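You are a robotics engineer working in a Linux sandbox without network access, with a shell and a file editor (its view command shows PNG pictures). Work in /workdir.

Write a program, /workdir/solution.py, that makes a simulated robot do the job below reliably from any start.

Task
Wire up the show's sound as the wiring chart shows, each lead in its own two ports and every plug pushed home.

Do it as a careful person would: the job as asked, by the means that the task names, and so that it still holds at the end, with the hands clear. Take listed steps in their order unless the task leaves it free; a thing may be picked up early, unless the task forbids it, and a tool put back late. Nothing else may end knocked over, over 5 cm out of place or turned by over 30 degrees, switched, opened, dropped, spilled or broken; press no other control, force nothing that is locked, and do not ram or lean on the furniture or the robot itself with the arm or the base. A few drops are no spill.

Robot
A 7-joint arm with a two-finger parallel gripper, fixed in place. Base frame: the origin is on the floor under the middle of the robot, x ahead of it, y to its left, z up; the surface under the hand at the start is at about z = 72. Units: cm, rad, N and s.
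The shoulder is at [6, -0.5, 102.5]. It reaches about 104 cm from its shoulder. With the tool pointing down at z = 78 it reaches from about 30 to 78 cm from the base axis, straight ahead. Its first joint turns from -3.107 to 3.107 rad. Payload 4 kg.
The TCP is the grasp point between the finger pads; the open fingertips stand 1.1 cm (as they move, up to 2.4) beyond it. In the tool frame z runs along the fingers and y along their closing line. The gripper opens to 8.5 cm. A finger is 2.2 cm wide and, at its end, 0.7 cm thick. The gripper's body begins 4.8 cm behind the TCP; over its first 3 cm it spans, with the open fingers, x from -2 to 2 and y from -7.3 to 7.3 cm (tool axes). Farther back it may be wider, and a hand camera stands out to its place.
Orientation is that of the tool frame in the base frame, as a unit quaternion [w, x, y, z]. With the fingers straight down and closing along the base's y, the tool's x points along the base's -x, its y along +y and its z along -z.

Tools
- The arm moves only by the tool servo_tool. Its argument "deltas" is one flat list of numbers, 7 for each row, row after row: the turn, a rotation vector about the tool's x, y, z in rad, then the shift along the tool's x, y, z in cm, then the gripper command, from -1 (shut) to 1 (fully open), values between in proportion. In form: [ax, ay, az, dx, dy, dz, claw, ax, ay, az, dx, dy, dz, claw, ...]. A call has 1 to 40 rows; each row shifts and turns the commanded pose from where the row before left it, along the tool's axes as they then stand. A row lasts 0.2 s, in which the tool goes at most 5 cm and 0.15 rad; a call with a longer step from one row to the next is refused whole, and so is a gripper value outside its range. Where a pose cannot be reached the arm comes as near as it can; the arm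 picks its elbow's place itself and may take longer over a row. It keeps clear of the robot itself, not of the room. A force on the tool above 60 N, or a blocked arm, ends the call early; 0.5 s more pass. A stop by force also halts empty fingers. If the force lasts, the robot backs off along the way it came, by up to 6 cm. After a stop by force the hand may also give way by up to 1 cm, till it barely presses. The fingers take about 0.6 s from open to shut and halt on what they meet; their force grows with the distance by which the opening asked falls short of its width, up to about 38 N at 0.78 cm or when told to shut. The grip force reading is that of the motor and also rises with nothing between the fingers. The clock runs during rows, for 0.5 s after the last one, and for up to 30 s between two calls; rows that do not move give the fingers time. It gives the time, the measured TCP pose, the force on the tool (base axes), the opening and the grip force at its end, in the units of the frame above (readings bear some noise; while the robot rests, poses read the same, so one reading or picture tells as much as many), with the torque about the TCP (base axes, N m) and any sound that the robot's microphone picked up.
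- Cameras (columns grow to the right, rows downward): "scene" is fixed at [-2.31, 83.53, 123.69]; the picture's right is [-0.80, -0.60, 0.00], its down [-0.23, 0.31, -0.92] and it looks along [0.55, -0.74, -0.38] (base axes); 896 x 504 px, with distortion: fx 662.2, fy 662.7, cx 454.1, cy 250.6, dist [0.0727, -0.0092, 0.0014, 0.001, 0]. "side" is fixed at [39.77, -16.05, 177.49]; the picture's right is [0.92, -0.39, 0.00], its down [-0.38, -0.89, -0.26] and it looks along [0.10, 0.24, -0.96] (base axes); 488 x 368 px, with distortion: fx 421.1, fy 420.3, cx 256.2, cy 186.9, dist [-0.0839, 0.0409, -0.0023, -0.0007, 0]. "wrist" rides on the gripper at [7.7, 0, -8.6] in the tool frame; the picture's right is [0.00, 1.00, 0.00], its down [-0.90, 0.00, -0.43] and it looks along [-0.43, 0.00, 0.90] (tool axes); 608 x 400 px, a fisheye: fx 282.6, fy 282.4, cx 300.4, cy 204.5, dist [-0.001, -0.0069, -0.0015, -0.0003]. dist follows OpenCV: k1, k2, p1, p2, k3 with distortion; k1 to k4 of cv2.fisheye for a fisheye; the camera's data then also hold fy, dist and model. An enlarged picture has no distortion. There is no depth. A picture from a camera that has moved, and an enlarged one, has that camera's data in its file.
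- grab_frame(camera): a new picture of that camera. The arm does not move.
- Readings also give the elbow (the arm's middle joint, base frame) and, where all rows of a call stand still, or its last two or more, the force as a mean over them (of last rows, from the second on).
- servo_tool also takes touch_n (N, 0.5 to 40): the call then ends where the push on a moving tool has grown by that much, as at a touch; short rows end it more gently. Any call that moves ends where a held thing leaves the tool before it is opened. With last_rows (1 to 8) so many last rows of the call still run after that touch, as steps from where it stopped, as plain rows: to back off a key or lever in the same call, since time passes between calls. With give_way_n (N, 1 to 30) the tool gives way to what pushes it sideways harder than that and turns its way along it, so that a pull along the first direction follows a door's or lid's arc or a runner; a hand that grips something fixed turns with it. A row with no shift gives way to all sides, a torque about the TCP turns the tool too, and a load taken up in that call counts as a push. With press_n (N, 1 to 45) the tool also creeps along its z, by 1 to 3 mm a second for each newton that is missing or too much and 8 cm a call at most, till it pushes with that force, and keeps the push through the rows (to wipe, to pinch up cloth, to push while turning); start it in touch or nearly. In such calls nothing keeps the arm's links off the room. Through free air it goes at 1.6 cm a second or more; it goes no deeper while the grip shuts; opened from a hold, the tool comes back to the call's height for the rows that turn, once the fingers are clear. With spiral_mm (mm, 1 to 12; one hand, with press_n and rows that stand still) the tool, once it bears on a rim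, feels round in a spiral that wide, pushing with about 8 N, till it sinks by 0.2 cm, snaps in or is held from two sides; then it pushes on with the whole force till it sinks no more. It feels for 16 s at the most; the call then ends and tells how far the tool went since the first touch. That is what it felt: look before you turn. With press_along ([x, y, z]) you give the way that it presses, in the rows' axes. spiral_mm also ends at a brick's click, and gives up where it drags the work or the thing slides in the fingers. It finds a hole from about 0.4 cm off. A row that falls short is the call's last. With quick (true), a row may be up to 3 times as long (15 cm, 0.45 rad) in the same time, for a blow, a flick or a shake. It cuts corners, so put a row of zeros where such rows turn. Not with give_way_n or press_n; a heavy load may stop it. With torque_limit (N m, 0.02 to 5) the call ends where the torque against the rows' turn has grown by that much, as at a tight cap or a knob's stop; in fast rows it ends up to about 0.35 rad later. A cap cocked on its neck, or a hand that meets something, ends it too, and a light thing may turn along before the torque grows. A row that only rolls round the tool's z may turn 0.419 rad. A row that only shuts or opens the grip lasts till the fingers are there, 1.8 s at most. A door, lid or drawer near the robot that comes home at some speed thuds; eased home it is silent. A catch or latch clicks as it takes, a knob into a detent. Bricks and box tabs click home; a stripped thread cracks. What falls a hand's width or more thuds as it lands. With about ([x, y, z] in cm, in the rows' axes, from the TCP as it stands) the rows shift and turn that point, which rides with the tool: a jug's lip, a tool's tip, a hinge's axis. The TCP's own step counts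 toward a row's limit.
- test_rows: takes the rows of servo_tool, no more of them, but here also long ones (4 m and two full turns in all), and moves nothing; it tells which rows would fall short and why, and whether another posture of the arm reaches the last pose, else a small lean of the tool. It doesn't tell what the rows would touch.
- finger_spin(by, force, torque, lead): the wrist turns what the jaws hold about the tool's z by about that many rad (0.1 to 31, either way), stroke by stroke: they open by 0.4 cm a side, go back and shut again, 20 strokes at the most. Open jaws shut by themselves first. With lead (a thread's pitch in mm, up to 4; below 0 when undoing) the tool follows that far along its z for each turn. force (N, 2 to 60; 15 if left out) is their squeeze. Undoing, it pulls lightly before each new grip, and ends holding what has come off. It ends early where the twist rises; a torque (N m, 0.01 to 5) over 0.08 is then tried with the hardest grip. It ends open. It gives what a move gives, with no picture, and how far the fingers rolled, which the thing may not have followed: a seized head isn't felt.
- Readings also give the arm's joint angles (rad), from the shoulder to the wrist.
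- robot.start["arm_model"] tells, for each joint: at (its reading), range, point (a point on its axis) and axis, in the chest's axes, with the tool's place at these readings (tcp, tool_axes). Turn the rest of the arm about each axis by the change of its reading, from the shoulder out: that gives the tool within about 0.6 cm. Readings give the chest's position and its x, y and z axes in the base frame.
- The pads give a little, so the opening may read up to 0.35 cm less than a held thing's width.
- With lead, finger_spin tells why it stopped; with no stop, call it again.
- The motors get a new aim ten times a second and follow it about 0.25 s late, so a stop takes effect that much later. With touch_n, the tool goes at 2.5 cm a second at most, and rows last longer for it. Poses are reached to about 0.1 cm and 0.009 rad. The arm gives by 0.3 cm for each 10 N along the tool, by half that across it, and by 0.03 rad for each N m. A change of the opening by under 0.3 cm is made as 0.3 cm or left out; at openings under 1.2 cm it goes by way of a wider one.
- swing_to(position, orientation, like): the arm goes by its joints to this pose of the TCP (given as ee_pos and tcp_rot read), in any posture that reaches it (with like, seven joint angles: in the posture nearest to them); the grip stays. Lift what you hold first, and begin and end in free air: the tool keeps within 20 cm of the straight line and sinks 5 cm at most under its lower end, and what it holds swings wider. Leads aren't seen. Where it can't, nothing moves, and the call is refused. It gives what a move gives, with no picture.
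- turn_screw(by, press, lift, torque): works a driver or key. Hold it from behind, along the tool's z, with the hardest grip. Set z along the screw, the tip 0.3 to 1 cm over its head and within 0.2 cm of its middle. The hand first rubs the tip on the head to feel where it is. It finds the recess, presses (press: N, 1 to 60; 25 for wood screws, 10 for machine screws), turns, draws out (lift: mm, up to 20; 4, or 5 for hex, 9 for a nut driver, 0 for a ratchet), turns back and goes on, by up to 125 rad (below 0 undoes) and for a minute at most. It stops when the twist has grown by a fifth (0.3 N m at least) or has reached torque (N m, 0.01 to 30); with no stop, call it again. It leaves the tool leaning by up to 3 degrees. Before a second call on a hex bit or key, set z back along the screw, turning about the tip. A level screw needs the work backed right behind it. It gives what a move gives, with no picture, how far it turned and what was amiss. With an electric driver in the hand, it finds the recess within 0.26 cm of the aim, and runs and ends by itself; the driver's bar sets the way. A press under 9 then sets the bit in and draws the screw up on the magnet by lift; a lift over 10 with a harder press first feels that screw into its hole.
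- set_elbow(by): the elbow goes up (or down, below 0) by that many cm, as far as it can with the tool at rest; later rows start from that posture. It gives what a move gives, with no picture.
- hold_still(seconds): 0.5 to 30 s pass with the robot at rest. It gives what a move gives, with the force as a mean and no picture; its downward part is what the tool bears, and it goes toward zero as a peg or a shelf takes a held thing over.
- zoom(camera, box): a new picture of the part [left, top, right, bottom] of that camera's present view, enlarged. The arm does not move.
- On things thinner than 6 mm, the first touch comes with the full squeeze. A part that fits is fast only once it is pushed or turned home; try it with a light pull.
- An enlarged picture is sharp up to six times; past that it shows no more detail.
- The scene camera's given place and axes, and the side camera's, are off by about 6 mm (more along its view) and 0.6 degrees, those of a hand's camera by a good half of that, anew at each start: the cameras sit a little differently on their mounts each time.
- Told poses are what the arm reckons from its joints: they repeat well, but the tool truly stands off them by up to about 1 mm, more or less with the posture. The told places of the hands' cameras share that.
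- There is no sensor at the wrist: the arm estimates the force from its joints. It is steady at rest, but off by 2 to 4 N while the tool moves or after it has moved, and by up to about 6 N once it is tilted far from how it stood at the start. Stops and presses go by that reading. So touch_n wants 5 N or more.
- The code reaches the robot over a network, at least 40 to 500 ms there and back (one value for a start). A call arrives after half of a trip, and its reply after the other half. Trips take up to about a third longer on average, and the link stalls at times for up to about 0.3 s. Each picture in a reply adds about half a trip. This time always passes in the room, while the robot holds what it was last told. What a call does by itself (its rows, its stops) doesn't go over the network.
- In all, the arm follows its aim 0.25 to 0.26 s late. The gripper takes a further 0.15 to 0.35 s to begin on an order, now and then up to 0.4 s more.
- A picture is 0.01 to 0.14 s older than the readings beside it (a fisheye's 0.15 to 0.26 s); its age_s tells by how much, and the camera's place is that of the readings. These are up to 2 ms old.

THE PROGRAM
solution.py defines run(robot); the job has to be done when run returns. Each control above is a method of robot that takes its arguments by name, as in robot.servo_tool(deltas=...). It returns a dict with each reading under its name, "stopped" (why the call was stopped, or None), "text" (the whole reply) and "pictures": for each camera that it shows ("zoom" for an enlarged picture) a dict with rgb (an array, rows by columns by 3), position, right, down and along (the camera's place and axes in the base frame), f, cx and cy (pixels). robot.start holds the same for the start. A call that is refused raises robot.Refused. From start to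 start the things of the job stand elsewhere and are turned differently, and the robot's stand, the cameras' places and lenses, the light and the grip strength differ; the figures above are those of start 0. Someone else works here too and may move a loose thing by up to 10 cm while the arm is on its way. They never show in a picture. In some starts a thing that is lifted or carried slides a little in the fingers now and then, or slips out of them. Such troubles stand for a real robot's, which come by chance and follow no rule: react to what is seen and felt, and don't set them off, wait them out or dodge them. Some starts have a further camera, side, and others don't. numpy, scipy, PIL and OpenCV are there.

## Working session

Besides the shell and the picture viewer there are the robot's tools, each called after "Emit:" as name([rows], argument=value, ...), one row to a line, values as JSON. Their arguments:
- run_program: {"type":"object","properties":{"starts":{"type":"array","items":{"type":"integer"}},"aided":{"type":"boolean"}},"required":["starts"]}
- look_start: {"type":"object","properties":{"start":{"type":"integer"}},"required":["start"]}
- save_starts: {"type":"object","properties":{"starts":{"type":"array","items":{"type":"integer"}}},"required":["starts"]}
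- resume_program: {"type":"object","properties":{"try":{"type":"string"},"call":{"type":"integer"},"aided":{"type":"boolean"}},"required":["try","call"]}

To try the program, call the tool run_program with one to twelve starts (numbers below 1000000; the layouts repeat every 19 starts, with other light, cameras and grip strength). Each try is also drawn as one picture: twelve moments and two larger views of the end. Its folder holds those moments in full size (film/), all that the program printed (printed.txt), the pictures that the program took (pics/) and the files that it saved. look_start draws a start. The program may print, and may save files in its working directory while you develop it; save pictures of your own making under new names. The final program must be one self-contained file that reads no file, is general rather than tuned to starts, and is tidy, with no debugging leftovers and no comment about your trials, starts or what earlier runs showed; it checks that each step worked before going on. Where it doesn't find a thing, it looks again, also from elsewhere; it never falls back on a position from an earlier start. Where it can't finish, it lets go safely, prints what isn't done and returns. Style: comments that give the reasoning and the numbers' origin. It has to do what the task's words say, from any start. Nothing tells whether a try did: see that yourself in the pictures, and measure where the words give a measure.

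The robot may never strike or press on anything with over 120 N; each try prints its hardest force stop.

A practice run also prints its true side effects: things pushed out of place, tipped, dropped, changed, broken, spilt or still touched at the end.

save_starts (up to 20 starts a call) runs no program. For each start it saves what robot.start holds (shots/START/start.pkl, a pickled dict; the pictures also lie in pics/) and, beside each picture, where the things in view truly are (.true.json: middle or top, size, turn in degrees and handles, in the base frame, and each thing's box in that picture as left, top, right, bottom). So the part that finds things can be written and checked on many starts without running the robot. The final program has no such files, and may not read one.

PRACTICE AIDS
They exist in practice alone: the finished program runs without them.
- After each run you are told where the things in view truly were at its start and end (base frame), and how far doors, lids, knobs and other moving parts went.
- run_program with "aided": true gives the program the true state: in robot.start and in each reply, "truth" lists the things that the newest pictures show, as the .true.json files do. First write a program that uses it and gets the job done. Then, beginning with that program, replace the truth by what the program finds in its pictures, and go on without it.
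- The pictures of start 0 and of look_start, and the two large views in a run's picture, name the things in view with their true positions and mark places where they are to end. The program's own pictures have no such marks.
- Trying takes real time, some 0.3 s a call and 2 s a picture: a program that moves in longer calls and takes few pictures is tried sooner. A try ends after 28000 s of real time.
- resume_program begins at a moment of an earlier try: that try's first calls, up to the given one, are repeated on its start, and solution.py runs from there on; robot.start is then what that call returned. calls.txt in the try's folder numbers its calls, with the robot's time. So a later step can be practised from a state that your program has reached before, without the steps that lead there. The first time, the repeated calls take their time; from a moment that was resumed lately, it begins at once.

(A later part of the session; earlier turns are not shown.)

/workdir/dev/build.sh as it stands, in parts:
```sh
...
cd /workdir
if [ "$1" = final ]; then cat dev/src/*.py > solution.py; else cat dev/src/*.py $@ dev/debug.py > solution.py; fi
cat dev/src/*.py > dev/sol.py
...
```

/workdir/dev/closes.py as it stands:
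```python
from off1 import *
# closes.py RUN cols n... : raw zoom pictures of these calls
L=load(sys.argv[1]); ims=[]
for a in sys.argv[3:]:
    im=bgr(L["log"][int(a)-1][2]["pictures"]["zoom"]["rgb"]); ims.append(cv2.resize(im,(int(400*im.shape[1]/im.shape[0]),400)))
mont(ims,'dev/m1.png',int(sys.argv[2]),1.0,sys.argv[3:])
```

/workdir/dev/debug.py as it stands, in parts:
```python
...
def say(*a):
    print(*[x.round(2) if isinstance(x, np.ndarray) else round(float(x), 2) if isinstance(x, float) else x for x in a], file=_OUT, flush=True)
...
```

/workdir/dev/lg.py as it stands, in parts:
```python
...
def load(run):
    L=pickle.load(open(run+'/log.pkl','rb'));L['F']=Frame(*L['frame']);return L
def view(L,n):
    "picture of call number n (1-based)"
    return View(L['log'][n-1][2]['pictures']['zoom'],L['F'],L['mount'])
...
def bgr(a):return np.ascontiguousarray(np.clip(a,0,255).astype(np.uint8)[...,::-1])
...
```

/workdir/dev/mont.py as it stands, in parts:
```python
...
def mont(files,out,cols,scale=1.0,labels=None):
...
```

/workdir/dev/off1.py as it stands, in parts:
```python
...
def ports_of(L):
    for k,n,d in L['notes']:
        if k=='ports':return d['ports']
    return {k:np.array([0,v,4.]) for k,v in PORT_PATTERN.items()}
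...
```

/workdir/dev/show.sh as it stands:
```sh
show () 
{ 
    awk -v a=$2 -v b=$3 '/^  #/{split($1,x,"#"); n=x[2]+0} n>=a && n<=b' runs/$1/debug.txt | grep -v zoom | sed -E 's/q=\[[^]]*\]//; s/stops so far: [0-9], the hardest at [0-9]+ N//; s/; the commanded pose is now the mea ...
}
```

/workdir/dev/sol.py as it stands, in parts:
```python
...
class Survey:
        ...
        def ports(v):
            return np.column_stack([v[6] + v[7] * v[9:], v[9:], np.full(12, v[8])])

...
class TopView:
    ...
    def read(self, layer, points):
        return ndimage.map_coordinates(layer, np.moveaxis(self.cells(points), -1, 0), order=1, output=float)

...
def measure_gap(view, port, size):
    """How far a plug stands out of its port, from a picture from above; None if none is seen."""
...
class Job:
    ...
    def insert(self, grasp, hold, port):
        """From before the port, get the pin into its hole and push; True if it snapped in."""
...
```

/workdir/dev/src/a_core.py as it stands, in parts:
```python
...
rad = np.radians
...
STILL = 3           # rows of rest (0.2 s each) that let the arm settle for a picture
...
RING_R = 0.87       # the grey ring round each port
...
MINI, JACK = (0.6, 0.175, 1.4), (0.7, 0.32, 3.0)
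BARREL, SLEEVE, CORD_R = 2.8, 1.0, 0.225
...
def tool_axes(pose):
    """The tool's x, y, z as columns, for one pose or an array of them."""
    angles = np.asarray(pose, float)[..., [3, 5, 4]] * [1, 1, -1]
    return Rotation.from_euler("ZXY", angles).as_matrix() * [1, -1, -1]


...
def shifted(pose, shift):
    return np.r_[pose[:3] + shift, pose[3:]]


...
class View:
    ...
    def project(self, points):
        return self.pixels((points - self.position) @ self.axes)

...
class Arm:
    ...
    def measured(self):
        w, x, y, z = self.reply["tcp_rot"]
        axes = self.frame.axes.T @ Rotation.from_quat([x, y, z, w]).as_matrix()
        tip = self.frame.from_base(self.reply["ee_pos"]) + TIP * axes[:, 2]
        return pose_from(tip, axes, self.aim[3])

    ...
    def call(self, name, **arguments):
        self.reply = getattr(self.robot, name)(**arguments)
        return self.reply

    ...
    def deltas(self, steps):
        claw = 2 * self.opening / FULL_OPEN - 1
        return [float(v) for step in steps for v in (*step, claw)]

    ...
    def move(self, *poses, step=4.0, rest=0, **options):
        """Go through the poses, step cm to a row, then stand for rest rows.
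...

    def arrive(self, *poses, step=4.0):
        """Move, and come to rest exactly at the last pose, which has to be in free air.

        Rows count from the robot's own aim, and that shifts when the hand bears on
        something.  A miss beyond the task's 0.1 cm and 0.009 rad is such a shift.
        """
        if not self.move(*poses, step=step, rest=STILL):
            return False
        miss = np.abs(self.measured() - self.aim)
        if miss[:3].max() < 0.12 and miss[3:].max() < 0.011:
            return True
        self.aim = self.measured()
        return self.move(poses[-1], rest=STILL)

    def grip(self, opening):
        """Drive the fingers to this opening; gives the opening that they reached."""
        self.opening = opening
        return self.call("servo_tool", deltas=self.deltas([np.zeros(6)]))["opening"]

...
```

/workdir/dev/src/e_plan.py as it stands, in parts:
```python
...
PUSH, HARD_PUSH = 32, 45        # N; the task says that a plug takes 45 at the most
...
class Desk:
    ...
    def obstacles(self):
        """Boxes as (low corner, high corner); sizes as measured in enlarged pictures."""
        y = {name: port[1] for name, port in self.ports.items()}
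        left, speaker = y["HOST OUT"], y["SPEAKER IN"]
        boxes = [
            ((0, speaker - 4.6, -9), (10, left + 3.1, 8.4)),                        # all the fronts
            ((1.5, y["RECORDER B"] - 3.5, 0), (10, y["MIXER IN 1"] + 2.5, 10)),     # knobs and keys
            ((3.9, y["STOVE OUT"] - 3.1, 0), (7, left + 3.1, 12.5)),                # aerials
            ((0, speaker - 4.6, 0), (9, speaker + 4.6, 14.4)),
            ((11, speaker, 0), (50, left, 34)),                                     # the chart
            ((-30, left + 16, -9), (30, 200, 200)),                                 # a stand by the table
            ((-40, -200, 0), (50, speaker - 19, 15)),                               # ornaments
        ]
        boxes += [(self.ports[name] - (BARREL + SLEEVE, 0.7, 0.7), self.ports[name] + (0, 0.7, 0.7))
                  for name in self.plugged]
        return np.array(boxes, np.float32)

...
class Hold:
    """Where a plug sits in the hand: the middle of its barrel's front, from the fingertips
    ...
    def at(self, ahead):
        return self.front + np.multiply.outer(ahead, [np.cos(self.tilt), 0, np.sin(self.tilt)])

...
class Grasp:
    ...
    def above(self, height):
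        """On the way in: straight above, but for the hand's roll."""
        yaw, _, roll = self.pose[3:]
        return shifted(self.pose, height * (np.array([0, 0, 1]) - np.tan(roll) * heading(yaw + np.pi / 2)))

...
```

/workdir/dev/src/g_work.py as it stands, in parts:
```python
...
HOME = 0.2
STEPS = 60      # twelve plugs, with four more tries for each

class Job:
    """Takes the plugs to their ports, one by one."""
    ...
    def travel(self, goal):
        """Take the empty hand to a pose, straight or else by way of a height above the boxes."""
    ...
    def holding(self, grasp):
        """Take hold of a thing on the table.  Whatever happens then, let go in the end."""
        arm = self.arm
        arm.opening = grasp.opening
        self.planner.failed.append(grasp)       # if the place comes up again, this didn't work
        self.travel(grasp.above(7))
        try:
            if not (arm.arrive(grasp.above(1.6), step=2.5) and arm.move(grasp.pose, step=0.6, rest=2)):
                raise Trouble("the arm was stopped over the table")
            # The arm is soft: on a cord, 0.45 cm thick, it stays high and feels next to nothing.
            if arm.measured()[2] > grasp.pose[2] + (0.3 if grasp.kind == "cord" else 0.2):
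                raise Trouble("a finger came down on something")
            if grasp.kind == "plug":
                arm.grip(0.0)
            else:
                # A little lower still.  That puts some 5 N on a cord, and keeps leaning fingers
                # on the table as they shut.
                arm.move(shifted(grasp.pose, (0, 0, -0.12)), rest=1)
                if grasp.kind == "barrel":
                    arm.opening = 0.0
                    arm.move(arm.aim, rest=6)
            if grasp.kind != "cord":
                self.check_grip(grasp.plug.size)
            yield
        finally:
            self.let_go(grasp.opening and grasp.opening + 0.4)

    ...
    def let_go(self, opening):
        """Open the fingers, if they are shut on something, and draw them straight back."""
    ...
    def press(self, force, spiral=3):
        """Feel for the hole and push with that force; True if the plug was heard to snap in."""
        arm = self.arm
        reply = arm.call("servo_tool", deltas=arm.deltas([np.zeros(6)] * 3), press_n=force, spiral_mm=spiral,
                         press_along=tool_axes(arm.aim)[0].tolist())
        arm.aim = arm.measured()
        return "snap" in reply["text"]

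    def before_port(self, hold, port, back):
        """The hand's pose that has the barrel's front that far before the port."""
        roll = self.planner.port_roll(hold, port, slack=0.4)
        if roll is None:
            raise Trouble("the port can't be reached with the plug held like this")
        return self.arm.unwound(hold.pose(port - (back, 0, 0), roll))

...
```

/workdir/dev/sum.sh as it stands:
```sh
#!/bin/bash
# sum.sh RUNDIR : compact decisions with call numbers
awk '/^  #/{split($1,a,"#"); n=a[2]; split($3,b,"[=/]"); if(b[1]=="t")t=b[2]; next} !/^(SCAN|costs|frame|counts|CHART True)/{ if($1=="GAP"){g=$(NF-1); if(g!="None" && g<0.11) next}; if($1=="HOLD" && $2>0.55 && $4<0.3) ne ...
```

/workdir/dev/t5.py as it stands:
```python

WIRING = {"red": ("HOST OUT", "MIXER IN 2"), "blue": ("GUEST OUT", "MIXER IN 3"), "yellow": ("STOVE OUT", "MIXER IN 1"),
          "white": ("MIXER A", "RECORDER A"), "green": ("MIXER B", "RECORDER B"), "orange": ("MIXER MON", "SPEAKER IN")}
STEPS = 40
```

```bash
cd /workdir; ls runs/016_start2 runs/ | head -30 | tr '\n' ' '; grep -n "press_n" -B14 -A8 dev/src_v2/f_work.py | cut -c1-140 | head -70; source dev/show.sh; show 016_start2 75 80; show 016_start2 173 178
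```

```text
runs/: 002_start1 003_start0 004_start0 005_start0 006_start0 007_start0 008_start0 009_start0 010_start0 011_start0 012_start0 012_start1 012_start10 012_start11 012_start2 012_start3 012_start4 012_start5 012_start6 012_start7 012_start8 012_start9 013_start0 013_start1 013_start2 013_start3 013_start4 013_start5 014_start0 156-        lifted = grasp.above(6)
157-        for x, z in ((-10, 6.5), (-8, 8), (-13, 6.5), (-7, 12), (-10, 16)):
158-            out = np.r_[min(lifted[0], x), lifted[1], z, lifted[3:]]
159-            turned = np.r_[x, goal[1], z, goal[3:]]
160-            for way in ([lifted, turned, goal], [lifted, out, turned, goal]):
161-                if self.is_clear(way[:-1], 1.0) and arm.can(*way):
162-                    if not arm.arrive(*way, step=2.5):
163-                        raise Trouble("the arm was stopped while it carried a plug")
164-                    return
165-        raise Trouble("no way to the port was found")
166-
167-    def press(self, force, **options):
168-        """Push straight at the boxes with that force; True if the plug was heard to snap."""
169-        arm = self.arm
170:        reply = arm.call("servo_tool", deltas=arm.deltas([np.zeros(6)] * (3 if options else 15)), press_n=force,
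171-                         press_along=tool_axes(arm.aim)[0].tolist(), **options)
172-        arm.aim = arm.measured()
173-        return "snap" in reply["text"]
174-
175-    def plug_in(self, grasp, name):
176-        arm, port = self.arm, self.desk.ports[name]
177-        top, plug = self.look_again(grasp)
178-        rough, grasp = grasp, self.planner.for_plugging(top, plug, port)
 #76 servo t=99/109 [ -7.71 -25.06 9.72] [-0. 22. -0.] F[-2. -0. 3.] o=2.21 
 #77 servo t=101/110 [ -5.11 -25.07 3.24] [-0. 22. -0.] F[-3. -0. 5.] o=2.21 
 #78 servo t=103/113 [ -5.13 -25.05 3.22] [-0. 22. -0.] F[-3. -0. 5.] o=0.73 
 #79 servo t=115/142 [ -4.09 -24.99 3.41] [-0. 6. 0.] F[-14. 1. 6.] o=0.73 {'press_n': 45, 'spiral_mm': 3} the tool went since the first touch: [0.04, -1.64, 0.35] | heard: snap | stopped in row 3: it sank and bears again, or is held from two sides
REAR True
 #80 servo t=116/145 [ -4.09 -24.97 3.3 ] [0. 6. 0.] F[-2. 1. 3.] o=2.21 
 #174 servo t=256/318 [-7.23 20.02 9.7 ] [-0. 22. -0.] F[-2. -0. 2.] o=2.24 
 #175 servo t=258/319 [-4.64 20.02 3.2 ] [ 0. 22. -0.] F[-2. 1. 5.] o=2.24 
 #176 servo t=259/321 [-4.64 20.01 3.21] [ 0. 22. -0.] F[-2. 0. 5.] o=0.73 
 #177 servo t=276/369 [-4.6 19.95 3.29] [ 0. 21. -1.] F[-9. 2. 3.] o=0.65 {'press_n': 45, 'spiral_mm': 3} the tool went since the first touch: [-0.2, -0.07, 0.15]
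REAR False
 #178 servo t=278/373 [-4.55 19.91 3.28] [ 0. 21. -1.] F[-2. 1. 2.] o=2.21 
```

```bash
cd /workdir; python3 - <<'E'
def sub(f,a,b):
    p='dev/src/'+f; s=open(p).read(); assert s.count(a)==1,(f,a,s.count(a)); open(p,'w').write(s.replace(a,b))
sub('e_plan.py','''        boxes += [(self.ports[name] - (BARREL + SLEEVE, 0.7, 0.7), self.ports[name] + (0, 0.7, 0.7))
                  for name in self.plugged]
''','''        # A plug in its port, with the first 2.5 cm of its cord, which hardly bend.
        boxes += [(self.ports[name] - (BARREL + SLEEVE + 2.5, 0.7, 0.7), self.ports[name] + (0, 0.7, 0.7))
                  for name in self.plugged]
''')
sub('a_core.py','''    def arrive(self, *poses, step=4.0):''','''    def arrive(self, *poses, **options):''')
sub('a_core.py','''        if not self.move(*poses, step=step, rest=STILL):''','''        if not self.move(*poses, rest=STILL, **options):''')
sub('g_work.py','''            if not (arm.arrive(grasp.above(1.6), step=2.5) and arm.move(grasp.pose, step=0.6, rest=2)):
''','''            if not (arm.arrive(grasp.above(1.6), step=1.5, touch_n=TOUCH)
                    and arm.move(grasp.pose, step=0.6, rest=2, touch_n=TOUCH)):
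''')
sub('g_work.py','''STEPS = 60 ''','''TOUCH = 12      # N; well over the force reading's error, which is up to 6
STEPS = 60 ''')
E
cat > dev/t7.py <<'E'

PUSH = 9; STEPS = 11
_V = [0]
def _push_home(self, name, gap):
    arm, tilt = self.arm, rad(23)
    v = _V[0] % 4; _V[0] += 1
    hold = Hold(Hold((0, 0, -0.8), tilt).at(4.25) if v % 2 else Hold((0, 0, -0.45), tilt).at(BARREL / 2 + 0.7), tilt)
    del self.desk.plugged[name]
    try:
        pose = self.before_port(hold, self.desk.ports[name], gap)
        arm.opening = 2.4
        self.travel(shifted(pose, -7 * tool_axes(pose)[:, 2]))
        if arm.arrive(pose, step=1.5):
            arm.grip(0.0)
            s = v >= 2 and self.press(HARD_PUSH)
            if not s and (v < 2 or not arm.reply["stopped"]):
                reply = arm.call("servo_tool", deltas=arm.deltas([np.zeros(6)] * 15), press_n=HARD_PUSH, press_along=tool_axes(arm.aim)[0].tolist())
                arm.aim = arm.measured(); s = "plain" * ("snap" in reply["text"])
            say('AGAIN', ['barrel', 'sleeve'][v % 2], ['plain', 'spiral'][v // 2], name, gap, s or False)
        self.let_go(2.4)
    finally:
        self.desk.plugged[name] = gap
Job.push_home = _push_home
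E
dev/build.sh dev/t5.py dev/t7.py
```

```text
1786 solution.py
```

Emit:
run_program(starts=[30,21,5,6,18,10])

```text
start 30: the program ran to its end; ended at 774 s after 495 calls; force stops 0; side effects: none; picture: runs/022_start30/film.png
truly, at the start (base frame, cm): red lead middle [21.7, 38.8, 72.4]; red plug middle [32.4, 28.1, 72.6], turned -157.0 degrees; red plug middle [35.3, 32.1, 72.6], turned -115.0 degrees; blue lead middle [32.2, 35.7, 72.3]; blue plug middle [38.6, 22.7, 72.6], turned -142.0 degrees; blue plug middle [42.5, 23.9, 72.6], turned 56.0 degrees; yellow lead middle [28.8, 49.2, 72.3]; yellow plug middle [36.8, 36.9, 72.6], turned 33.0 degrees; yellow plug middle [40.0, 38.8, 72.6], turned -150.0 degrees; white lead middle [50.5, 4.3, 72.4]; white plug middle [37.1, 12.9, 72.7], turned -128.0 degrees; white plug middle [39.5, 15.7, 72.7], turned -135.0 degrees; green lead middle [70.4, 8.7, 72.3]; green plug middle [57.4, 16.8, 72.7], turned -125.0 degrees; green plug middle [59.1, 20.2, 72.7], turned 67.0 degrees; orange lead middle [61.7, -2.2, 72.3]
truly, at the end (base frame, cm): red lead middle [28.6, 39.2, 74.5]; red plug middle [26.0, 55.0, 76.0], turned 138.0 degrees; red plug middle [46.2, 34.8, 76.0], turned 137.0 degrees; blue lead middle [33.4, 38.5, 74.2]; blue plug middle [31.7, 49.3, 76.0], turned 136.0 degrees; blue plug middle [49.3, 31.7, 76.0], turned -44.0 degrees; yellow lead middle [27.7, 38.3, 74.6]; yellow plug middle [37.2, 43.6, 76.0], turned 139.0 degrees; yellow plug middle [43.1, 37.9, 76.0], turned 139.0 degrees; white lead middle [50.4, 4.3, 72.3]; white plug middle [37.0, 12.9, 72.7], turned -129.0 degrees; white plug middle [39.5, 15.7, 72.7], turned -135.0 degrees; green lead middle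 [53.8, 8.6, 73.9]; green plug middle [69.8, 12.4, 76.0], turned 133.0 degrees; green plug middle [57.3, 24.9, 76.0], turned -48.0 degrees; orange lead middle [61.6, -2.3, 72.3]
Not done: the white plug is not in MIXER A; the white plug is not in RECORDER A; the orange plug is not in MIXER MON; the orange plug is not in SPEAKER IN.

start 21: the program ran to its end; ended at 641 s after 418 calls; force stops 1, the hardest at 60 N; side effects: none; picture: runs/022_start21/film.png
truly, at the start (base frame, cm): red lead middle [63.2, -41.0, 72.3]; red plug middle [48.5, -37.2, 72.6], turned 45.0 degrees; red plug middle [48.0, -41.0, 72.6], turned 64.0 degrees; blue lead middle [58.8, -28.2, 72.3]; blue plug middle [43.7, -29.7, 72.6], turned 100.0 degrees; blue plug middle [44.5, -33.4, 72.6], turned 101.0 degrees; yellow lead middle [65.9, -50.4, 72.3]; yellow plug middle [51.8, -46.4, 72.6], turned -105.0 degrees; yellow plug middle [50.6, -50.0, 72.6], turned 59.0 degrees; white lead middle [12.5, -25.9, 71.4]; white plug middle [28.1, -29.0, 72.7], turned -111.0 degrees; white plug middle [26.7, -32.6, 72.7], turned -111.0 degrees; green lead middle [24.3, -50.5, 72.3]; green plug middle [38.5, -47.4, 72.7], turned 110.0 degrees; green plug middle [40.2, -50.8, 72.7], turned -60.0 degrees; orange lead middle [10.2, -46.0, 72.3]
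truly, at the end (base frame, cm): red lead middle [67.9, -36.2, 73.1]; red plug middle [75.5, -52.3, 76.0], turned 179.0 degrees; red plug middle [49.4, -37.4, 72.6], turned 146.0 degrees; blue lead middle [57.8, -25.8, 71.6]; blue plug middle [43.4, -29.3, 72.6], turned 106.0 degrees; blue plug middle [44.3, -32.6, 72.6], turned 117.0 degrees; yellow lead middle [54.1, -38.2, 73.6]; yellow plug middle [59.5, -52.3, 76.0], turned 179.0 degrees; yellow plug middle [51.3, -52.3, 76.0], turned 177.0 degrees; white lead middle [12.5, -26.0, 71.4]; white plug middle [28.1, -28.8, 72.7], turned -111.0 degrees; white plug middle [26.8, -32.4, 72.7], turned -111.0 degrees; green lead middle [21.8, -40.9, 73.9]; green plug middle [14.4, -53.0, 76.0], turned -2.0 degrees; green plug middle [32.1, -53.1, 76.0], turned -178.0 degrees; orange lead middle [15.7, -46.9, 74.5]
Not done: the red plug is not in MIXER IN 2; the blue plug is not in GUEST OUT; the blue plug is not in MIXER IN 3; the white plug is not in MIXER A; the white plug is not in RECORDER A; the green plug is not known to be home in RECORDER B.

start 5: the program ran to its end; ended at 597 s after 403 calls; force stops 0; side effects: none; picture: runs/022_start5/film.png
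truly, at the start (base frame, cm): red lead middle [20.7, 48.4, 72.3]; red plug middle [32.6, 38.2, 72.6], turned 56.0 degrees; red plug middle [33.4, 41.5, 72.6], turned 66.0 degrees; blue lead middle [28.1, 38.2, 72.3]; blue plug middle [37.3, 30.4, 72.6], turned -174.0 degrees; blue plug middle [41.0, 31.3, 72.6], turned 177.0 degrees; yellow lead middle [34.9, 46.6, 72.3]; yellow plug middle [45.3, 35.9, 72.6], turned 71.0 degrees; yellow plug middle [47.7, 38.3, 72.6], turned -136.0 degrees; white lead middle [47.2, 7.4, 72.3]; white plug middle [36.3, 19.0, 72.7], turned -158.0 degrees; white plug middle [39.3, 21.2, 72.7], turned 43.0 degrees; green lead middle [65.1, 20.3, 72.3]; green plug middle [52.0, 28.5, 72.7], turned -127.0 degrees; green plug middle [53.8, 31.8, 72.7], turned 64.0 degrees; orange lead middle [61.8, 11.4, 72.3]
truly, at the end (base frame, cm): red lead middle [26.9, 42.8, 74.2]; red plug middle [46.2, 41.8, 76.0], turned 133.0 degrees; red plug middle [26.0, 62.1, 76.0], turned 137.0 degrees; blue lead middle [28.1, 38.2, 72.3]; blue plug middle [37.3, 30.4, 72.6], turned -175.0 degrees; blue plug middle [41.0, 31.3, 72.6], turned -176.0 degrees; yellow lead middle [29.1, 39.4, 73.8]; yellow plug middle [37.3, 50.8, 76.0], turned -46.0 degrees; yellow plug middle [43.1, 45.0, 76.0], turned -52.0 degrees; white lead middle [47.2, 7.4, 72.3]; white plug middle [36.3, 19.0, 72.7], turned -163.0 degrees; white plug middle [39.3, 21.2, 72.7], turned 45.0 degrees; green lead middle [53.7, 15.7, 74.0]; green plug middle [69.8, 19.5, 76.0], turned 133.0 degrees; green plug middle [57.3, 32.0, 76.0], turned 110.0 degrees; orange lead middle [61.8, 11.4, 72.3]
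Not done: the blue plug is not in GUEST OUT; the blue plug is not in MIXER IN 3; the white plug is not in MIXER A; the white plug is not in RECORDER A; the orange plug is not in MIXER MON; the orange plug is not in SPEAKER IN.

start 6: the program ran to its end; ended at 790 s after 446 calls; force stops 0; side effects: none; picture: runs/022_start6/film.png
truly, at the start (base frame, cm): red lead middle [58.6, -34.6, 72.3]; red plug middle [43.6, -35.4, 72.6], turned -81.0 degrees; red plug middle [44.1, -39.2, 72.6], turned -81.0 degrees; blue lead middle [73.5, -24.2, 72.3]; blue plug middle [59.1, -19.4, 72.6], turned 69.0 degrees; blue plug middle [58.4, -23.1, 72.6], turned 31.0 degrees; yellow lead middle [70.7, -34.0, 72.3]; yellow plug middle [55.6, -35.3, 72.6], turned -70.0 degrees; yellow plug middle [56.4, -39.0, 72.6], turned 65.0 degrees; white lead middle [11.8, -30.7, 72.5]; white plug middle [24.6, -21.3, 72.7], turned -67.0 degrees; white plug middle [27.1, -25.5, 72.7], turned -62.0 degrees; green lead middle [13.5, -38.6, 72.3]; green plug middle [29.3, -36.8, 72.7], turned 63.0 degrees; green plug middle [29.3, -40.5, 72.7], turned -78.0 degrees; orange lead middle [23.0, -29.4, 72.3]
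truly, at the end (base frame, cm): red lead middle [66.1, -31.3, 74.1]; red plug middle [80.5, -42.3, 76.0], turned 180.0 degrees; red plug middle [51.9, -42.3, 76.0], turned 169.0 degrees; blue lead middle [73.6, -23.2, 72.3]; blue plug middle [59.1, -19.4, 72.6], turned -67.0 degrees; blue plug middle [58.4, -23.1, 72.6], turned -39.0 degrees; yellow lead middle [65.5, -31.1, 73.6]; yellow plug middle [56.3, -42.3, 76.0], turned -1.0 degrees; yellow plug middle [64.5, -42.3, 76.0], turned 9.0 degrees; white lead middle [10.0, -28.1, 72.6]; white plug middle [23.6, -20.6, 72.7], turned -70.0 degrees; white plug middle [24.6, -22.3, 72.8], turned -157.0 degrees; green lead middle [21.4, -33.3, 74.1]; green plug middle [19.4, -43.1, 76.0], turned 179.0 degrees; green plug middle [37.1, -43.1, 76.0], turned -174.0 degrees; orange lead middle [20.0, -31.6, 73.5]
Not done: the blue plug is not in GUEST OUT; the blue plug is not in MIXER IN 3; the white plug is not in MIXER A; the white plug is not in RECORDER A.

start 18: the program ran to its end; ended at 758 s after 438 calls; force stops 0; side effects: none; picture: runs/022_start18/film.png
truly, at the start (base frame, cm): red lead middle [75.6, -32.5, 72.3]; red plug middle [61.3, -27.5, 72.6], turned 18.0 degrees; red plug middle [60.5, -31.2, 72.6], turned 60.0 degrees; blue lead middle [61.1, -22.3, 72.3]; blue plug middle [46.9, -27.6, 72.6], turned 108.0 degrees; blue plug middle [48.7, -30.9, 72.6], turned 64.0 degrees; yellow lead middle [73.0, -40.3, 72.3]; yellow plug middle [58.9, -36.2, 72.6], turned -105.0 degrees; yellow plug middle [57.7, -39.8, 72.6], turned 60.0 degrees; white lead middle [29.1, -20.2, 72.3]; white plug middle [44.9, -18.4, 72.7], turned 73.0 degrees; white plug middle [44.9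, -22.2, 72.7], turned -84.0 degrees; green lead middle [20.6, -39.3, 72.3]; green plug middle [36.5, -38.8, 72.7], turned 68.0 degrees; green plug middle [36.2, -42.6, 72.7], turned -89.0 degrees; orange lead middle [19.9, -28.3, 72.3]
truly, at the end (base frame, cm): red lead middle [66.4, -29.4, 73.7]; red plug middle [51.9, -42.3, 76.0], turned 177.0 degrees; red plug middle [80.5, -42.3, 76.0], turned -179.0 degrees; blue lead middle [61.1, -22.3, 72.3]; blue plug middle [47.0, -27.6, 72.6], turned 93.0 degrees; blue plug middle [48.7, -30.9, 72.6], turned 97.0 degrees; yellow lead middle [70.6, -37.7, 75.7]; yellow plug middle [64.5, -42.2, 76.0], turned 40.0 degrees; yellow plug middle [56.3, -42.3, 76.0], turned 178.0 degrees; white lead middle [29.1, -20.2, 72.3]; white plug middle [44.9, -18.4, 72.7], turned 72.0 degrees; white plug middle [44.9, -22.2, 72.7], turned -72.0 degrees; green lead middle [27.8, -29.4, 73.9]; green plug middle [19.4, -43.1, 76.0], turned -1.0 degrees; green plug middle [37.1, -43.1, 76.0], turned -140.0 degrees; orange lead middle [20.7, -30.1, 74.1]
Not done: the blue plug is not in GUEST OUT; the blue plug is not in MIXER IN 3; the white plug is not in MIXER A; the white plug is not in RECORDER A.

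start 10: the program ran to its end; ended at 724 s after 479 calls; force stops 0; side effects: none; picture: runs/022_start10/film.png
truly, at the start (base frame, cm): red lead middle [64.2, -23.5, 72.3]; red plug middle [49.5, -27.2, 72.6], turned -59.0 degrees; red plug middle [50.9, -30.7, 72.6], turned 98.0 degrees; blue lead middle [56.5, -26.2, 72.6]; blue plug middle [41.9, -23.0, 72.6], turned 84.0 degrees; blue plug middle [41.7, -26.8, 72.6], turned -73.0 degrees; yellow lead middle [47.3, -35.5, 72.3]; yellow plug middle [32.3, -37.4, 72.6], turned -66.0 degrees; yellow plug middle [33.3, -41.1, 72.6], turned 67.0 degrees; white lead middle [13.3, -18.2, 72.3]; white plug middle [29.2, -19.6, 72.7], turned -99.0 degrees; white plug middle [28.4, -23.3, 72.7], turned -98.0 degrees; green lead middle [6.9, -39.1, 72.3]; green plug middle [22.5, -36.1, 72.7], turned 74.0 degrees; green plug middle [22.8, -39.9, 72.7], turned -77.0 degrees; orange lead middle [18.7, -31.7, 72.3]
truly, at the end (base frame, cm): red lead middle [73.0, -27.6, 72.9]; red plug middle [70.5, -42.3, 76.0], turned 178.0 degrees; red plug middle [57.0, -29.1, 72.6], turned -78.0 degrees; blue lead middle [62.8, -25.2, 72.8]; blue plug middle [48.8, -21.6, 72.7], turned 179.0 degrees; blue plug middle [47.4, -27.2, 72.6], turned -77.0 degrees; yellow lead middle [52.9, -28.6, 73.8]; yellow plug middle [54.5, -42.3, 76.0], turned 177.0 degrees; yellow plug middle [46.3, -42.3, 76.0], turned 113.0 degrees; white lead middle [13.5, -17.6, 72.3]; white plug middle [29.2, -19.6, 72.7], turned -95.0 degrees; white plug middle [28.4, -23.3, 72.7], turned -107.0 degrees; green lead middle [12.4, -32.6, 74.3]; green plug middle [9.4, -43.1, 76.0], turned -179.0 degrees; green plug middle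 [27.1, -43.1, 76.0], turned -178.0 degrees; orange lead middle [9.3, -32.7, 74.0]
Not done: the red plug is not in MIXER IN 2; the blue plug is not in GUEST OUT; the blue plug is not in MIXER IN 3; the white plug is not in MIXER A; the white plug is not in RECORDER A.
```

```bash
cd /workdir; python3 - <<'E'
import re,glob
rows=[]
for f in sorted(glob.glob('runs/022_*/debug.txt')):
    L=open(f).read().split('\n')
    for i,l in enumerate(L):
        if l.startswith('AGAIN'):
            g=next(m for m in L[i+1:] if m.startswith('GAP')).split()[-2]
            p=L[i-1]; b=re.findall(r'\[([^\]]*)\]',p)
            st=p.split('stopped in')[1][:45] if 'stopped in' in p else ''
            rows.append((' '.join(l.split()[1:3]),f[14:16],' '.join(l.split()[3:]),'->',g,p.split()[0],re.sub(' +',' ','[%s] [%s] F[%s]'%tuple(b[:3])),re.search(r'o=\S+',p)[0],st[8:40]))
for r in sorted(rows): print(*r)
E
for s in 30 21 5 6 18 10; do dev/sum.sh runs/022_start$s 140 | grep -B1 -E "TROUBLE|PUTBACK|ENDS" | grep -v '^--'; done
```

```text
barrel plain 10 MIXER B 1.86 plain -> 0.06 #281 [-1.65 -7.56 3.48] [ 0. 21. -1.] F[-33. -1. 8.] o=1.41 
barrel plain 10 STOVE OUT 0.51 plain -> 0.06 #90 [-1.68 19.88 3.51] [ 0. 20. -1.] F[-36. -13. 10.] o=1.15 
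barrel plain 18 MIXER MON 0.78 plain -> 0.0 #313 [ -1.07 -11.77 3.4 ] [ 0. 20. -1.] F[-32. 2. 11.] o=1.41 
barrel plain 18 RECORDER B 1.26 plain -> -0.06 #79 [ -1.07 -25.23 3.4 ] [ 0. 20. -16.] F[-33. 4. 7.] o=1.41 
barrel plain 21 MIXER IN 1 0.6 plain -> 0.0 #246 [-1.25 11.83 3.3 ] [ 0. 19. -2.] F[-33. -4. 8.] o=1.15 
barrel plain 21 RECORDER B 1.29 plain -> 0.24 #78 [ -1.15 -25.03 3.22] [ 0. 21. -0.] F[-24. 1. 12.] o=1.41  the force on the tool passed it
barrel plain 30 GUEST OUT 0.48 plain -> 0.06 #432 [-1.03 27.9 3.26] [ 0. 17. -1.] F[-29. 1. 13.] o=1.16  the arm was blocked (hand on so
barrel plain 30 HOST OUT 0.54 plain -> 0.06 #317 [-1.02 35.91 3.26] [ 0. 17. -1.] F[-28. 0. 13.] o=1.16  the arm was blocked (hand on so
barrel plain 30 RECORDER B 0.84 plain -> 0.06 #81 [ -1.04 -25.14 3.33] [-0. 21. 1.] F[-33. 5. 11.] o=1.39 
barrel plain 5/ MIXER IN 1 0.33 plain -> 0.06 #244 [-1.57 11.67 3.18] [-0. 15. 0.] F[-28. -2. 18.] o=1.15  the arm was blocked; the comman
barrel plain 5/ RECORDER B 1.32 plain -> 0.0 #80 [ -1.62 -25.25 3.39] [-0. 20. 1.] F[-34. 8. 12.] o=1.41 
barrel plain 6/ RECORDER B 1.02 plain -> -0.03 #77 [ -1.1 -25.46 3.48] [ -0. 17. -16.] F[-27. 0. 15.] o=1.44  the arm was blocked (hand on so
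barrel plain 6/ SPEAKER IN 0.21 False -> 0.18 #373 [ -1.16 -36.34 3.61] [ 0. 21. -36.] F[-36. 0. 9.] o=1.40 
barrel plain 6/ STOVE OUT 0.51 plain -> 0.0 #276 [-1.1 19.87 3.35] [-0. 19. -1.] F[-32. -14. 6.] o=1.20 
barrel spiral 10 MIXER IN 1 0.57 True -> 0.03 #140 [-1.5 11.64 3.44] [ 0. 12. -3.] F[-12. -1. -0.] o=1.18 it sank and bears again, or is h
barrel spiral 10 MIXER MON 1.08 True -> 0.03 #380 [ -1.55 -11.98 3.63] [-0. 12. -9.] F[-15. -2. 1.] o=1.44 it sank and bears again, or is h
barrel spiral 18 HOST OUT 0.6 True -> 0.03 #364 [-1.15 36.28 3.58] [ 0. 12. 31.] F[-11. 0. 3.] o=1.16 it sank and bears again, or is h
barrel spiral 18 MIXER IN 1 0.57 True -> 0.03 #230 [-1.12 11.85 3.56] [-0. 12. -3.] F[-12. -0. 3.] o=1.20 it sank and bears again, or is h
barrel spiral 21 MIXER B 1.02 True -> 0.03 #143 [-1.14 -7.34 3.68] [ 0. 11. -2.] F[-17. 1. 3.] o=1.45 it sank and bears again, or is h
barrel spiral 21 MIXER MON 1.26 True -> 0.03 #330 [ -1.32 -11.73 3.4 ] [-0. 6. -1.] F[-14. 3. 2.] o=1.45 the arm was blocked; the command
barrel spiral 30 MIXER B 1.05 True -> 0.03 #149 [-1.07 -7.43 3.7 ] [-0. 10. 1.] F[-12. -0. 3.] o=1.45 it sank and bears again, or is h
barrel spiral 30 MIXER IN 2 0.36 True -> 0.06 #375 [-1.08 7.35 3.18] [-0. 9. 1.] F[-11. -1. 2.] o=1.16 it sank and bears again, or is h
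barrel spiral 30 MIXER IN 3 0.27 True -> 0.03 #489 [-1.05 2.94 3.27] [-0. 12. -0.] F[-11. -1. 1.] o=1.19 it sank and bears again, or is h
barrel spiral 5/ MIXER B 1.17 True -> 0.06 #145 [-1.83 -7.56 3.79] [0. 5. 1.] F[-14. 1. 4.] o=1.45 the arm was blocked; the command
barrel spiral 6/ HOST OUT 0.54 True -> 0.0 #177 [-1.14 36.07 3.65] [ 0. 12. 27.] F[-12. -3. -0.] o=1.20 it sank and bears again, or is h
barrel spiral 6/ MIXER IN 1 0.45 True -> 0.0 #325 [-1.14 11.62 3.39] [-0. 12. -4.] F[-12. -2. 0.] o=1.16 it sank and bears again, or is h
sleeve plain 10 MIXER IN 1 0.57 False -> 0.57 #129 [-4.23 11.84 3. ] [ 1. 21. -1.] F[-37. -8. 9.] o=0.78 
sleeve plain 10 SPEAKER IN 1.29 plain -> 0.06 #332 [ -3.78 -35.23 3.29] [-1. 20. 35.] F[-35. -7. -0.] o=0.78 
sleeve plain 18 HOST OUT 0.66 False -> 0.6 #353 [-4.22 36.66 2.61] [-0. 19. 23.] F[-33. -9. 5.] o=0.76  the arm was blocked; the comman
sleeve plain 18 MIXER B 0.72 plain -> 0.0 #138 [-3.81 -7.4 3.16] [ 1. 20. -1.] F[-34. 2. 10.] o=0.76 
sleeve plain 21 RECORDER B 0.24 False -> 0.21 #88 [ -4.01 -25.02 3.09] [ 0. 15. 1.] F[-30. -1. 21.] o=0.76  the arm was blocked; the comman
sleeve plain 21 SPEAKER IN 0.9 plain -> 0.15 #285 [ -3.94 -35.64 2.91] [-0. 21. 0.] F[-35. 2. 11.] o=0.76 
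sleeve plain 30 MIXER B 1.2 False -> 1.05 #139 [-4.64 -7.41 2.47] [-1. 15. 1.] F[-29. -3. 14.] o=0.76  the arm was blocked; the comman
sleeve plain 30 MIXER IN 2 0.42 False -> 0.36 #365 [-3.81 7.4 1.99] [-0. 14. 1.] F[-26. -3. 12.] o=0.76  the arm was blocked; the comman
sleeve plain 30 MIXER IN 3 0.51 False -> 0.27 #479 [-4.14 3.04 2.86] [-1. 20. 1.] F[-37. -1. 10.] o=0.76 
sleeve plain 5/ HOST OUT 0.45 False -> 0.06 #333 [-4.11 35.91 2.94] [ 0. 20. -1.] F[-36. -2. 12.] o=0.76 
sleeve plain 5/ MIXER B 1.17 False -> 1.17 #135 [-4.89 -7.51 2.86] [-0. 15. 1.] F[-28. -1. 17.] o=0.76  the arm was blocked; the comman
sleeve plain 6/ MIXER B 1.14 plain -> 0.03 #138 [-3.84 -7.56 3.09] [ 1. 21. -1.] F[-35. -6. 9.] o=0.76 
sleeve plain 6/ MIXER IN 1 1.02 False -> 0.45 #314 [-4.79 12.02 3.02] [ 0. 20. -1.] F[-36. -9. 6.] o=0.36 
sleeve plain 6/ MIXER MON 1.11 plain -> -0.03 #437 [ -3.79 -12.01 3.03] [ 1. 20. -1.] F[-33. 0. 9.] o=0.76 
sleeve spiral 10 HOST OUT 0.45 True -> 0.06 #452 [-4.06 35.97 3.3 ] [-0. 18. 8.] F[-10. -3. 1.] o=0.70 it sank and bears again, or is h
sleeve spiral 10 RECORDER B 1.23 True -> 0.03 #177 [ -4.02 -25.64 3.58] [ 1. 10. -42.] F[-11. 1. -0.] o=0.70 it sank and bears again, or is h
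sleeve spiral 18 MIXER IN 2 0.54 True -> 0.06 #431 [-3.89 7.43 3.56] [ 1. 12. -1.] F[-13. 1. 2.] o=0.80 it sank and bears again, or is h
sleeve spiral 18 SPEAKER IN 1.23 True -> 0.15 #268 [ -3.89 -36.27 3.38] [ 1. 12. -41.] F[-14. 0. 2.] o=0.76 it sank and bears again, or is h
sleeve spiral 21 HOST OUT 0.42 True -> 0.06 #370 [-4.06 36.28 3.34] [ 2. 15. 29.] F[-9. 1. 0.] o=0.71 it sank and bears again, or is h
sleeve spiral 21 STOVE OUT 0.54 plain -> 0.0 #181 [-3.75 20.18 3.91] [ 1. 19. 1.] F[-36. -4. 4.] o=0.40 
sleeve spiral 30 GUEST OUT 0.6 False -> 0.48 #422 [-4.21 27.76 3.24] [ 2. 12. -1.] F[-28. 5. 11.] o=0.76  the arm was blocked; the comman
sleeve spiral 30 MIXER IN 1 0.51 True -> 0.06 #269 [-3.81 11.74 3.17] [ 0. 11. 0.] F[-11. 1. 3.] o=0.76 it sank and bears again, or is h
sleeve spiral 5/ STOVE OUT 0.48 True -> 0.06 #183 [-3.95 19.89 3.93] [-0. 12. -3.] F[-10. -0. 3.] o=0.36 it sank and bears again, or is h
sleeve spiral 6/ MIXER IN 2 0.51 True -> 0.03 #239 [-3.87 7.27 3.34] [ 0. 12. -3.] F[-11. -2. 0.] o=0.76 it sank and bears again, or is h
sleeve spiral 6/ SPEAKER IN 2.04 True -> 0.21 #363 [ -3.98 -36.4 3.56] [ -0. 13. -41.] F[-15. -1. 1.] o=0.76 it sank and bears again, or is h
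#194 t269 SHIFT cord yellow [-2.7 14.6] -95.0 at [-4.9 19.4 0.2] [37.9 0 0] behind 6.4 cost 1.8 by [-5 -13] 0.0
#199 t280 TROUBLE the arm was stopped over the table
#261 t377 SHIFT barrel red [-10.5 16.2] -84.4 at [-10.5 16.2 -0.0] [90.8 0 0] behind 0.0 cost 0.6 by [2 7] 0.0
#289 t419 TROUBLE seen from close by, the plug can't be taken
#379 t677 GAP SPEAKER IN 0.1 0.854842
#385 t688 TROUBLE it found no way there; nothing moved
#202 t303 SHIFT cord green [-3.7 -13.6] 79.9 at [-4.5 -17.4 0.2] [11.4 0 0] behind 3.9 cost 1.5 by [-3 -7] 0.0
#208 t315 TROUBLE no way to an open place was found
#405 t613 GRASP red HOST OUT [-16.3 15.1] [-16.5 15.6 0.4] [-66.8 13 6] 2.2 cost 1.3
#413 t627 TROUBLE the fingers are 0.3 cm apart, not 1.2
```

```bash
cd /workdir; source dev/show.sh; awk -v a=379 -v b=392 '/^  #/{split($1,x,"#"); n=x[2]+0} n>=a && n<=b' runs/022_start6/debug.txt | cut -c1-170 | grep -v zoom; show 022_start21 77 94 200 | grep -E "GAP|press|AGAIN"; grep -B1 "GAP RECORDER B" runs/022_start21/debug.txt | head; grep -B1 "GAP SPEAKER" runs/022_start6/debug.txt;  python3 dev/closes.py runs/022_start21 3 83 93; cp dev/m1.png dev/m2.png
```

```text
GAP SPEAKER IN 0.18 0.8154842
  #381 servo t=680/989 [-20.06 -25.15  25.62] [-0. 10.  0.] F[-1. -1. -1.] o=2.40 q=[-1.2 -0.1 -0.2  2.2 -3.1 -1.   2.5]  stops so far: 1
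  #383 servo t=682/991 [-20.06 -25.15  25.62] [-0. 10.  0.] F[-1. -1. -1.] o=2.40 q=[-1.2 -0.1 -0.2  2.2 -3.1 -1.   2.5]  stops so far: 1
  #385 servo t=688/995 [ -6.26 -16.85  42.06] [31. 58.  0.] F[ 0. -1. -1.] o=2.40 q=[-0.2 -0.5  0.5  2.3 -2.  -0.5  2.1]  stops so far: 1
TROUBLE it found no way there; nothing moved
  #386 test: would fall short: row 10 (row 10: the arm would meet the robot's body; short by 0.9 cm and 0.035 rad; another posture of the arm reaches the last pose)
  #387 test: would fall short: row 10 (row 10: the arm would meet the robot's body; short by 0.9 cm and 0.035 rad; another posture of the arm reaches the last pose)
  #388 test: would fall short: row 11 (row 11: the arm would meet the robot's body; short by 0.9 cm and 0.035 rad; another posture of the arm reaches the last pose)
  #389 test: would fall short: row 11 (row 11: the arm would meet the robot's body; short by 0.9 cm and 0.035 rad; another posture of the arm reaches the last pose)
  #390 servo t=691/998 [ -6.22 -16.87  42.05] [31. 58.  0.] F[ 0. -1. -1.] o=2.40 q=[-0.2 -0.5  0.5  2.3 -2.  -0.5  2.1]  stops so far: 1
  #391 swing t=698/1003 [-15.01 -27.96  27.97] [90. -0. -0.] F[-1. -1. -2.] o=2.40 q=[-0.8  0.   0.4  1.9 -0.   1.2  1.2]  stops so far: 1
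 #78 servo t=97/96 [ -1.15 -25.03 3.22] [ 0. 21. -0.] F[-24. 1. 12.] o=1.41 {'press_n': 45} heard: snap | | stopped in row 10: the force on the tool passed its limit at 60 N (the readings are from aft
AGAIN barrel plain RECORDER B 1.29 plain
GAP RECORDER B 0.24 0.7599975
 #88 servo t=111/111 [ -4.01 -25.02 3.09] [ 0. 15. 1.] F[-30. -1. 21.] o=0.76 {'press_n': 45} | stopped in row 15: the arm was blocked
AGAIN sleeve plain RECORDER B 0.24 False
GAP RECORDER B 0.21 0.78071856
  #73 zoom
GAP RECORDER B 1.29 0.7661369
--
  #83 zoom
GAP RECORDER B 0.24 0.7599975
--
  #93 zoom
GAP RECORDER B 0.21 0.78071856
  #358 zoom
GAP SPEAKER IN 2.04 0.842006
--
  #368 zoom
GAP SPEAKER IN 0.21 0.8086027
--
  #379 zoom
GAP SPEAKER IN 0.18 0.8154842
```

```bash
cd /workdir; python3 - <<'E'
import sys;sys.path.insert(0,'dev')
from off1 import *
ims=[];lab=[]
for run,n,name in (('022_start21',83,'RECORDER B'),('022_start21',93,'RECORDER B'),('022_start6',368,'SPEAKER IN'),('022_start6',379,'SPEAKER IN'),('021_start21',None,'RECORDER B'),('018_start6',None,'SPEAKER IN')):
    L=load('runs/'+run)
    if n is None: n=[m+1 for k,m,d in L['notes'] if k=='seat' and d['name']==name][-1]
    v=view(L,n);im=bgr(v.rgb);p=ports_of(L)[name]
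    t=np.linspace(0,2*np.pi,40)
    for x,r in ((0,RING_R),(-BARREL,.7)):
        for q in v.project(p+np.column_stack([0*t+x,r*np.cos(t),r*np.sin(t)])):cv2.circle(im,tuple(int(a) for a in q),1,(255,0,255),-1)
    c=v.project(p).astype(int);s=int(v.f[0]/20*1.6)
    im=im[max(c[1]-s,0):c[1]+int(2.3*s),max(c[0]-s,0):c[0]+s];ims.append(cv2.resize(im,(230,380)));lab.append('%s %.2f'%(run[1:3]+run[9:],measure_gap(v,p,JACK)))
mont(ims,'dev/m1.png',6,1.0,lab)
E
```

```text
(no output)
```

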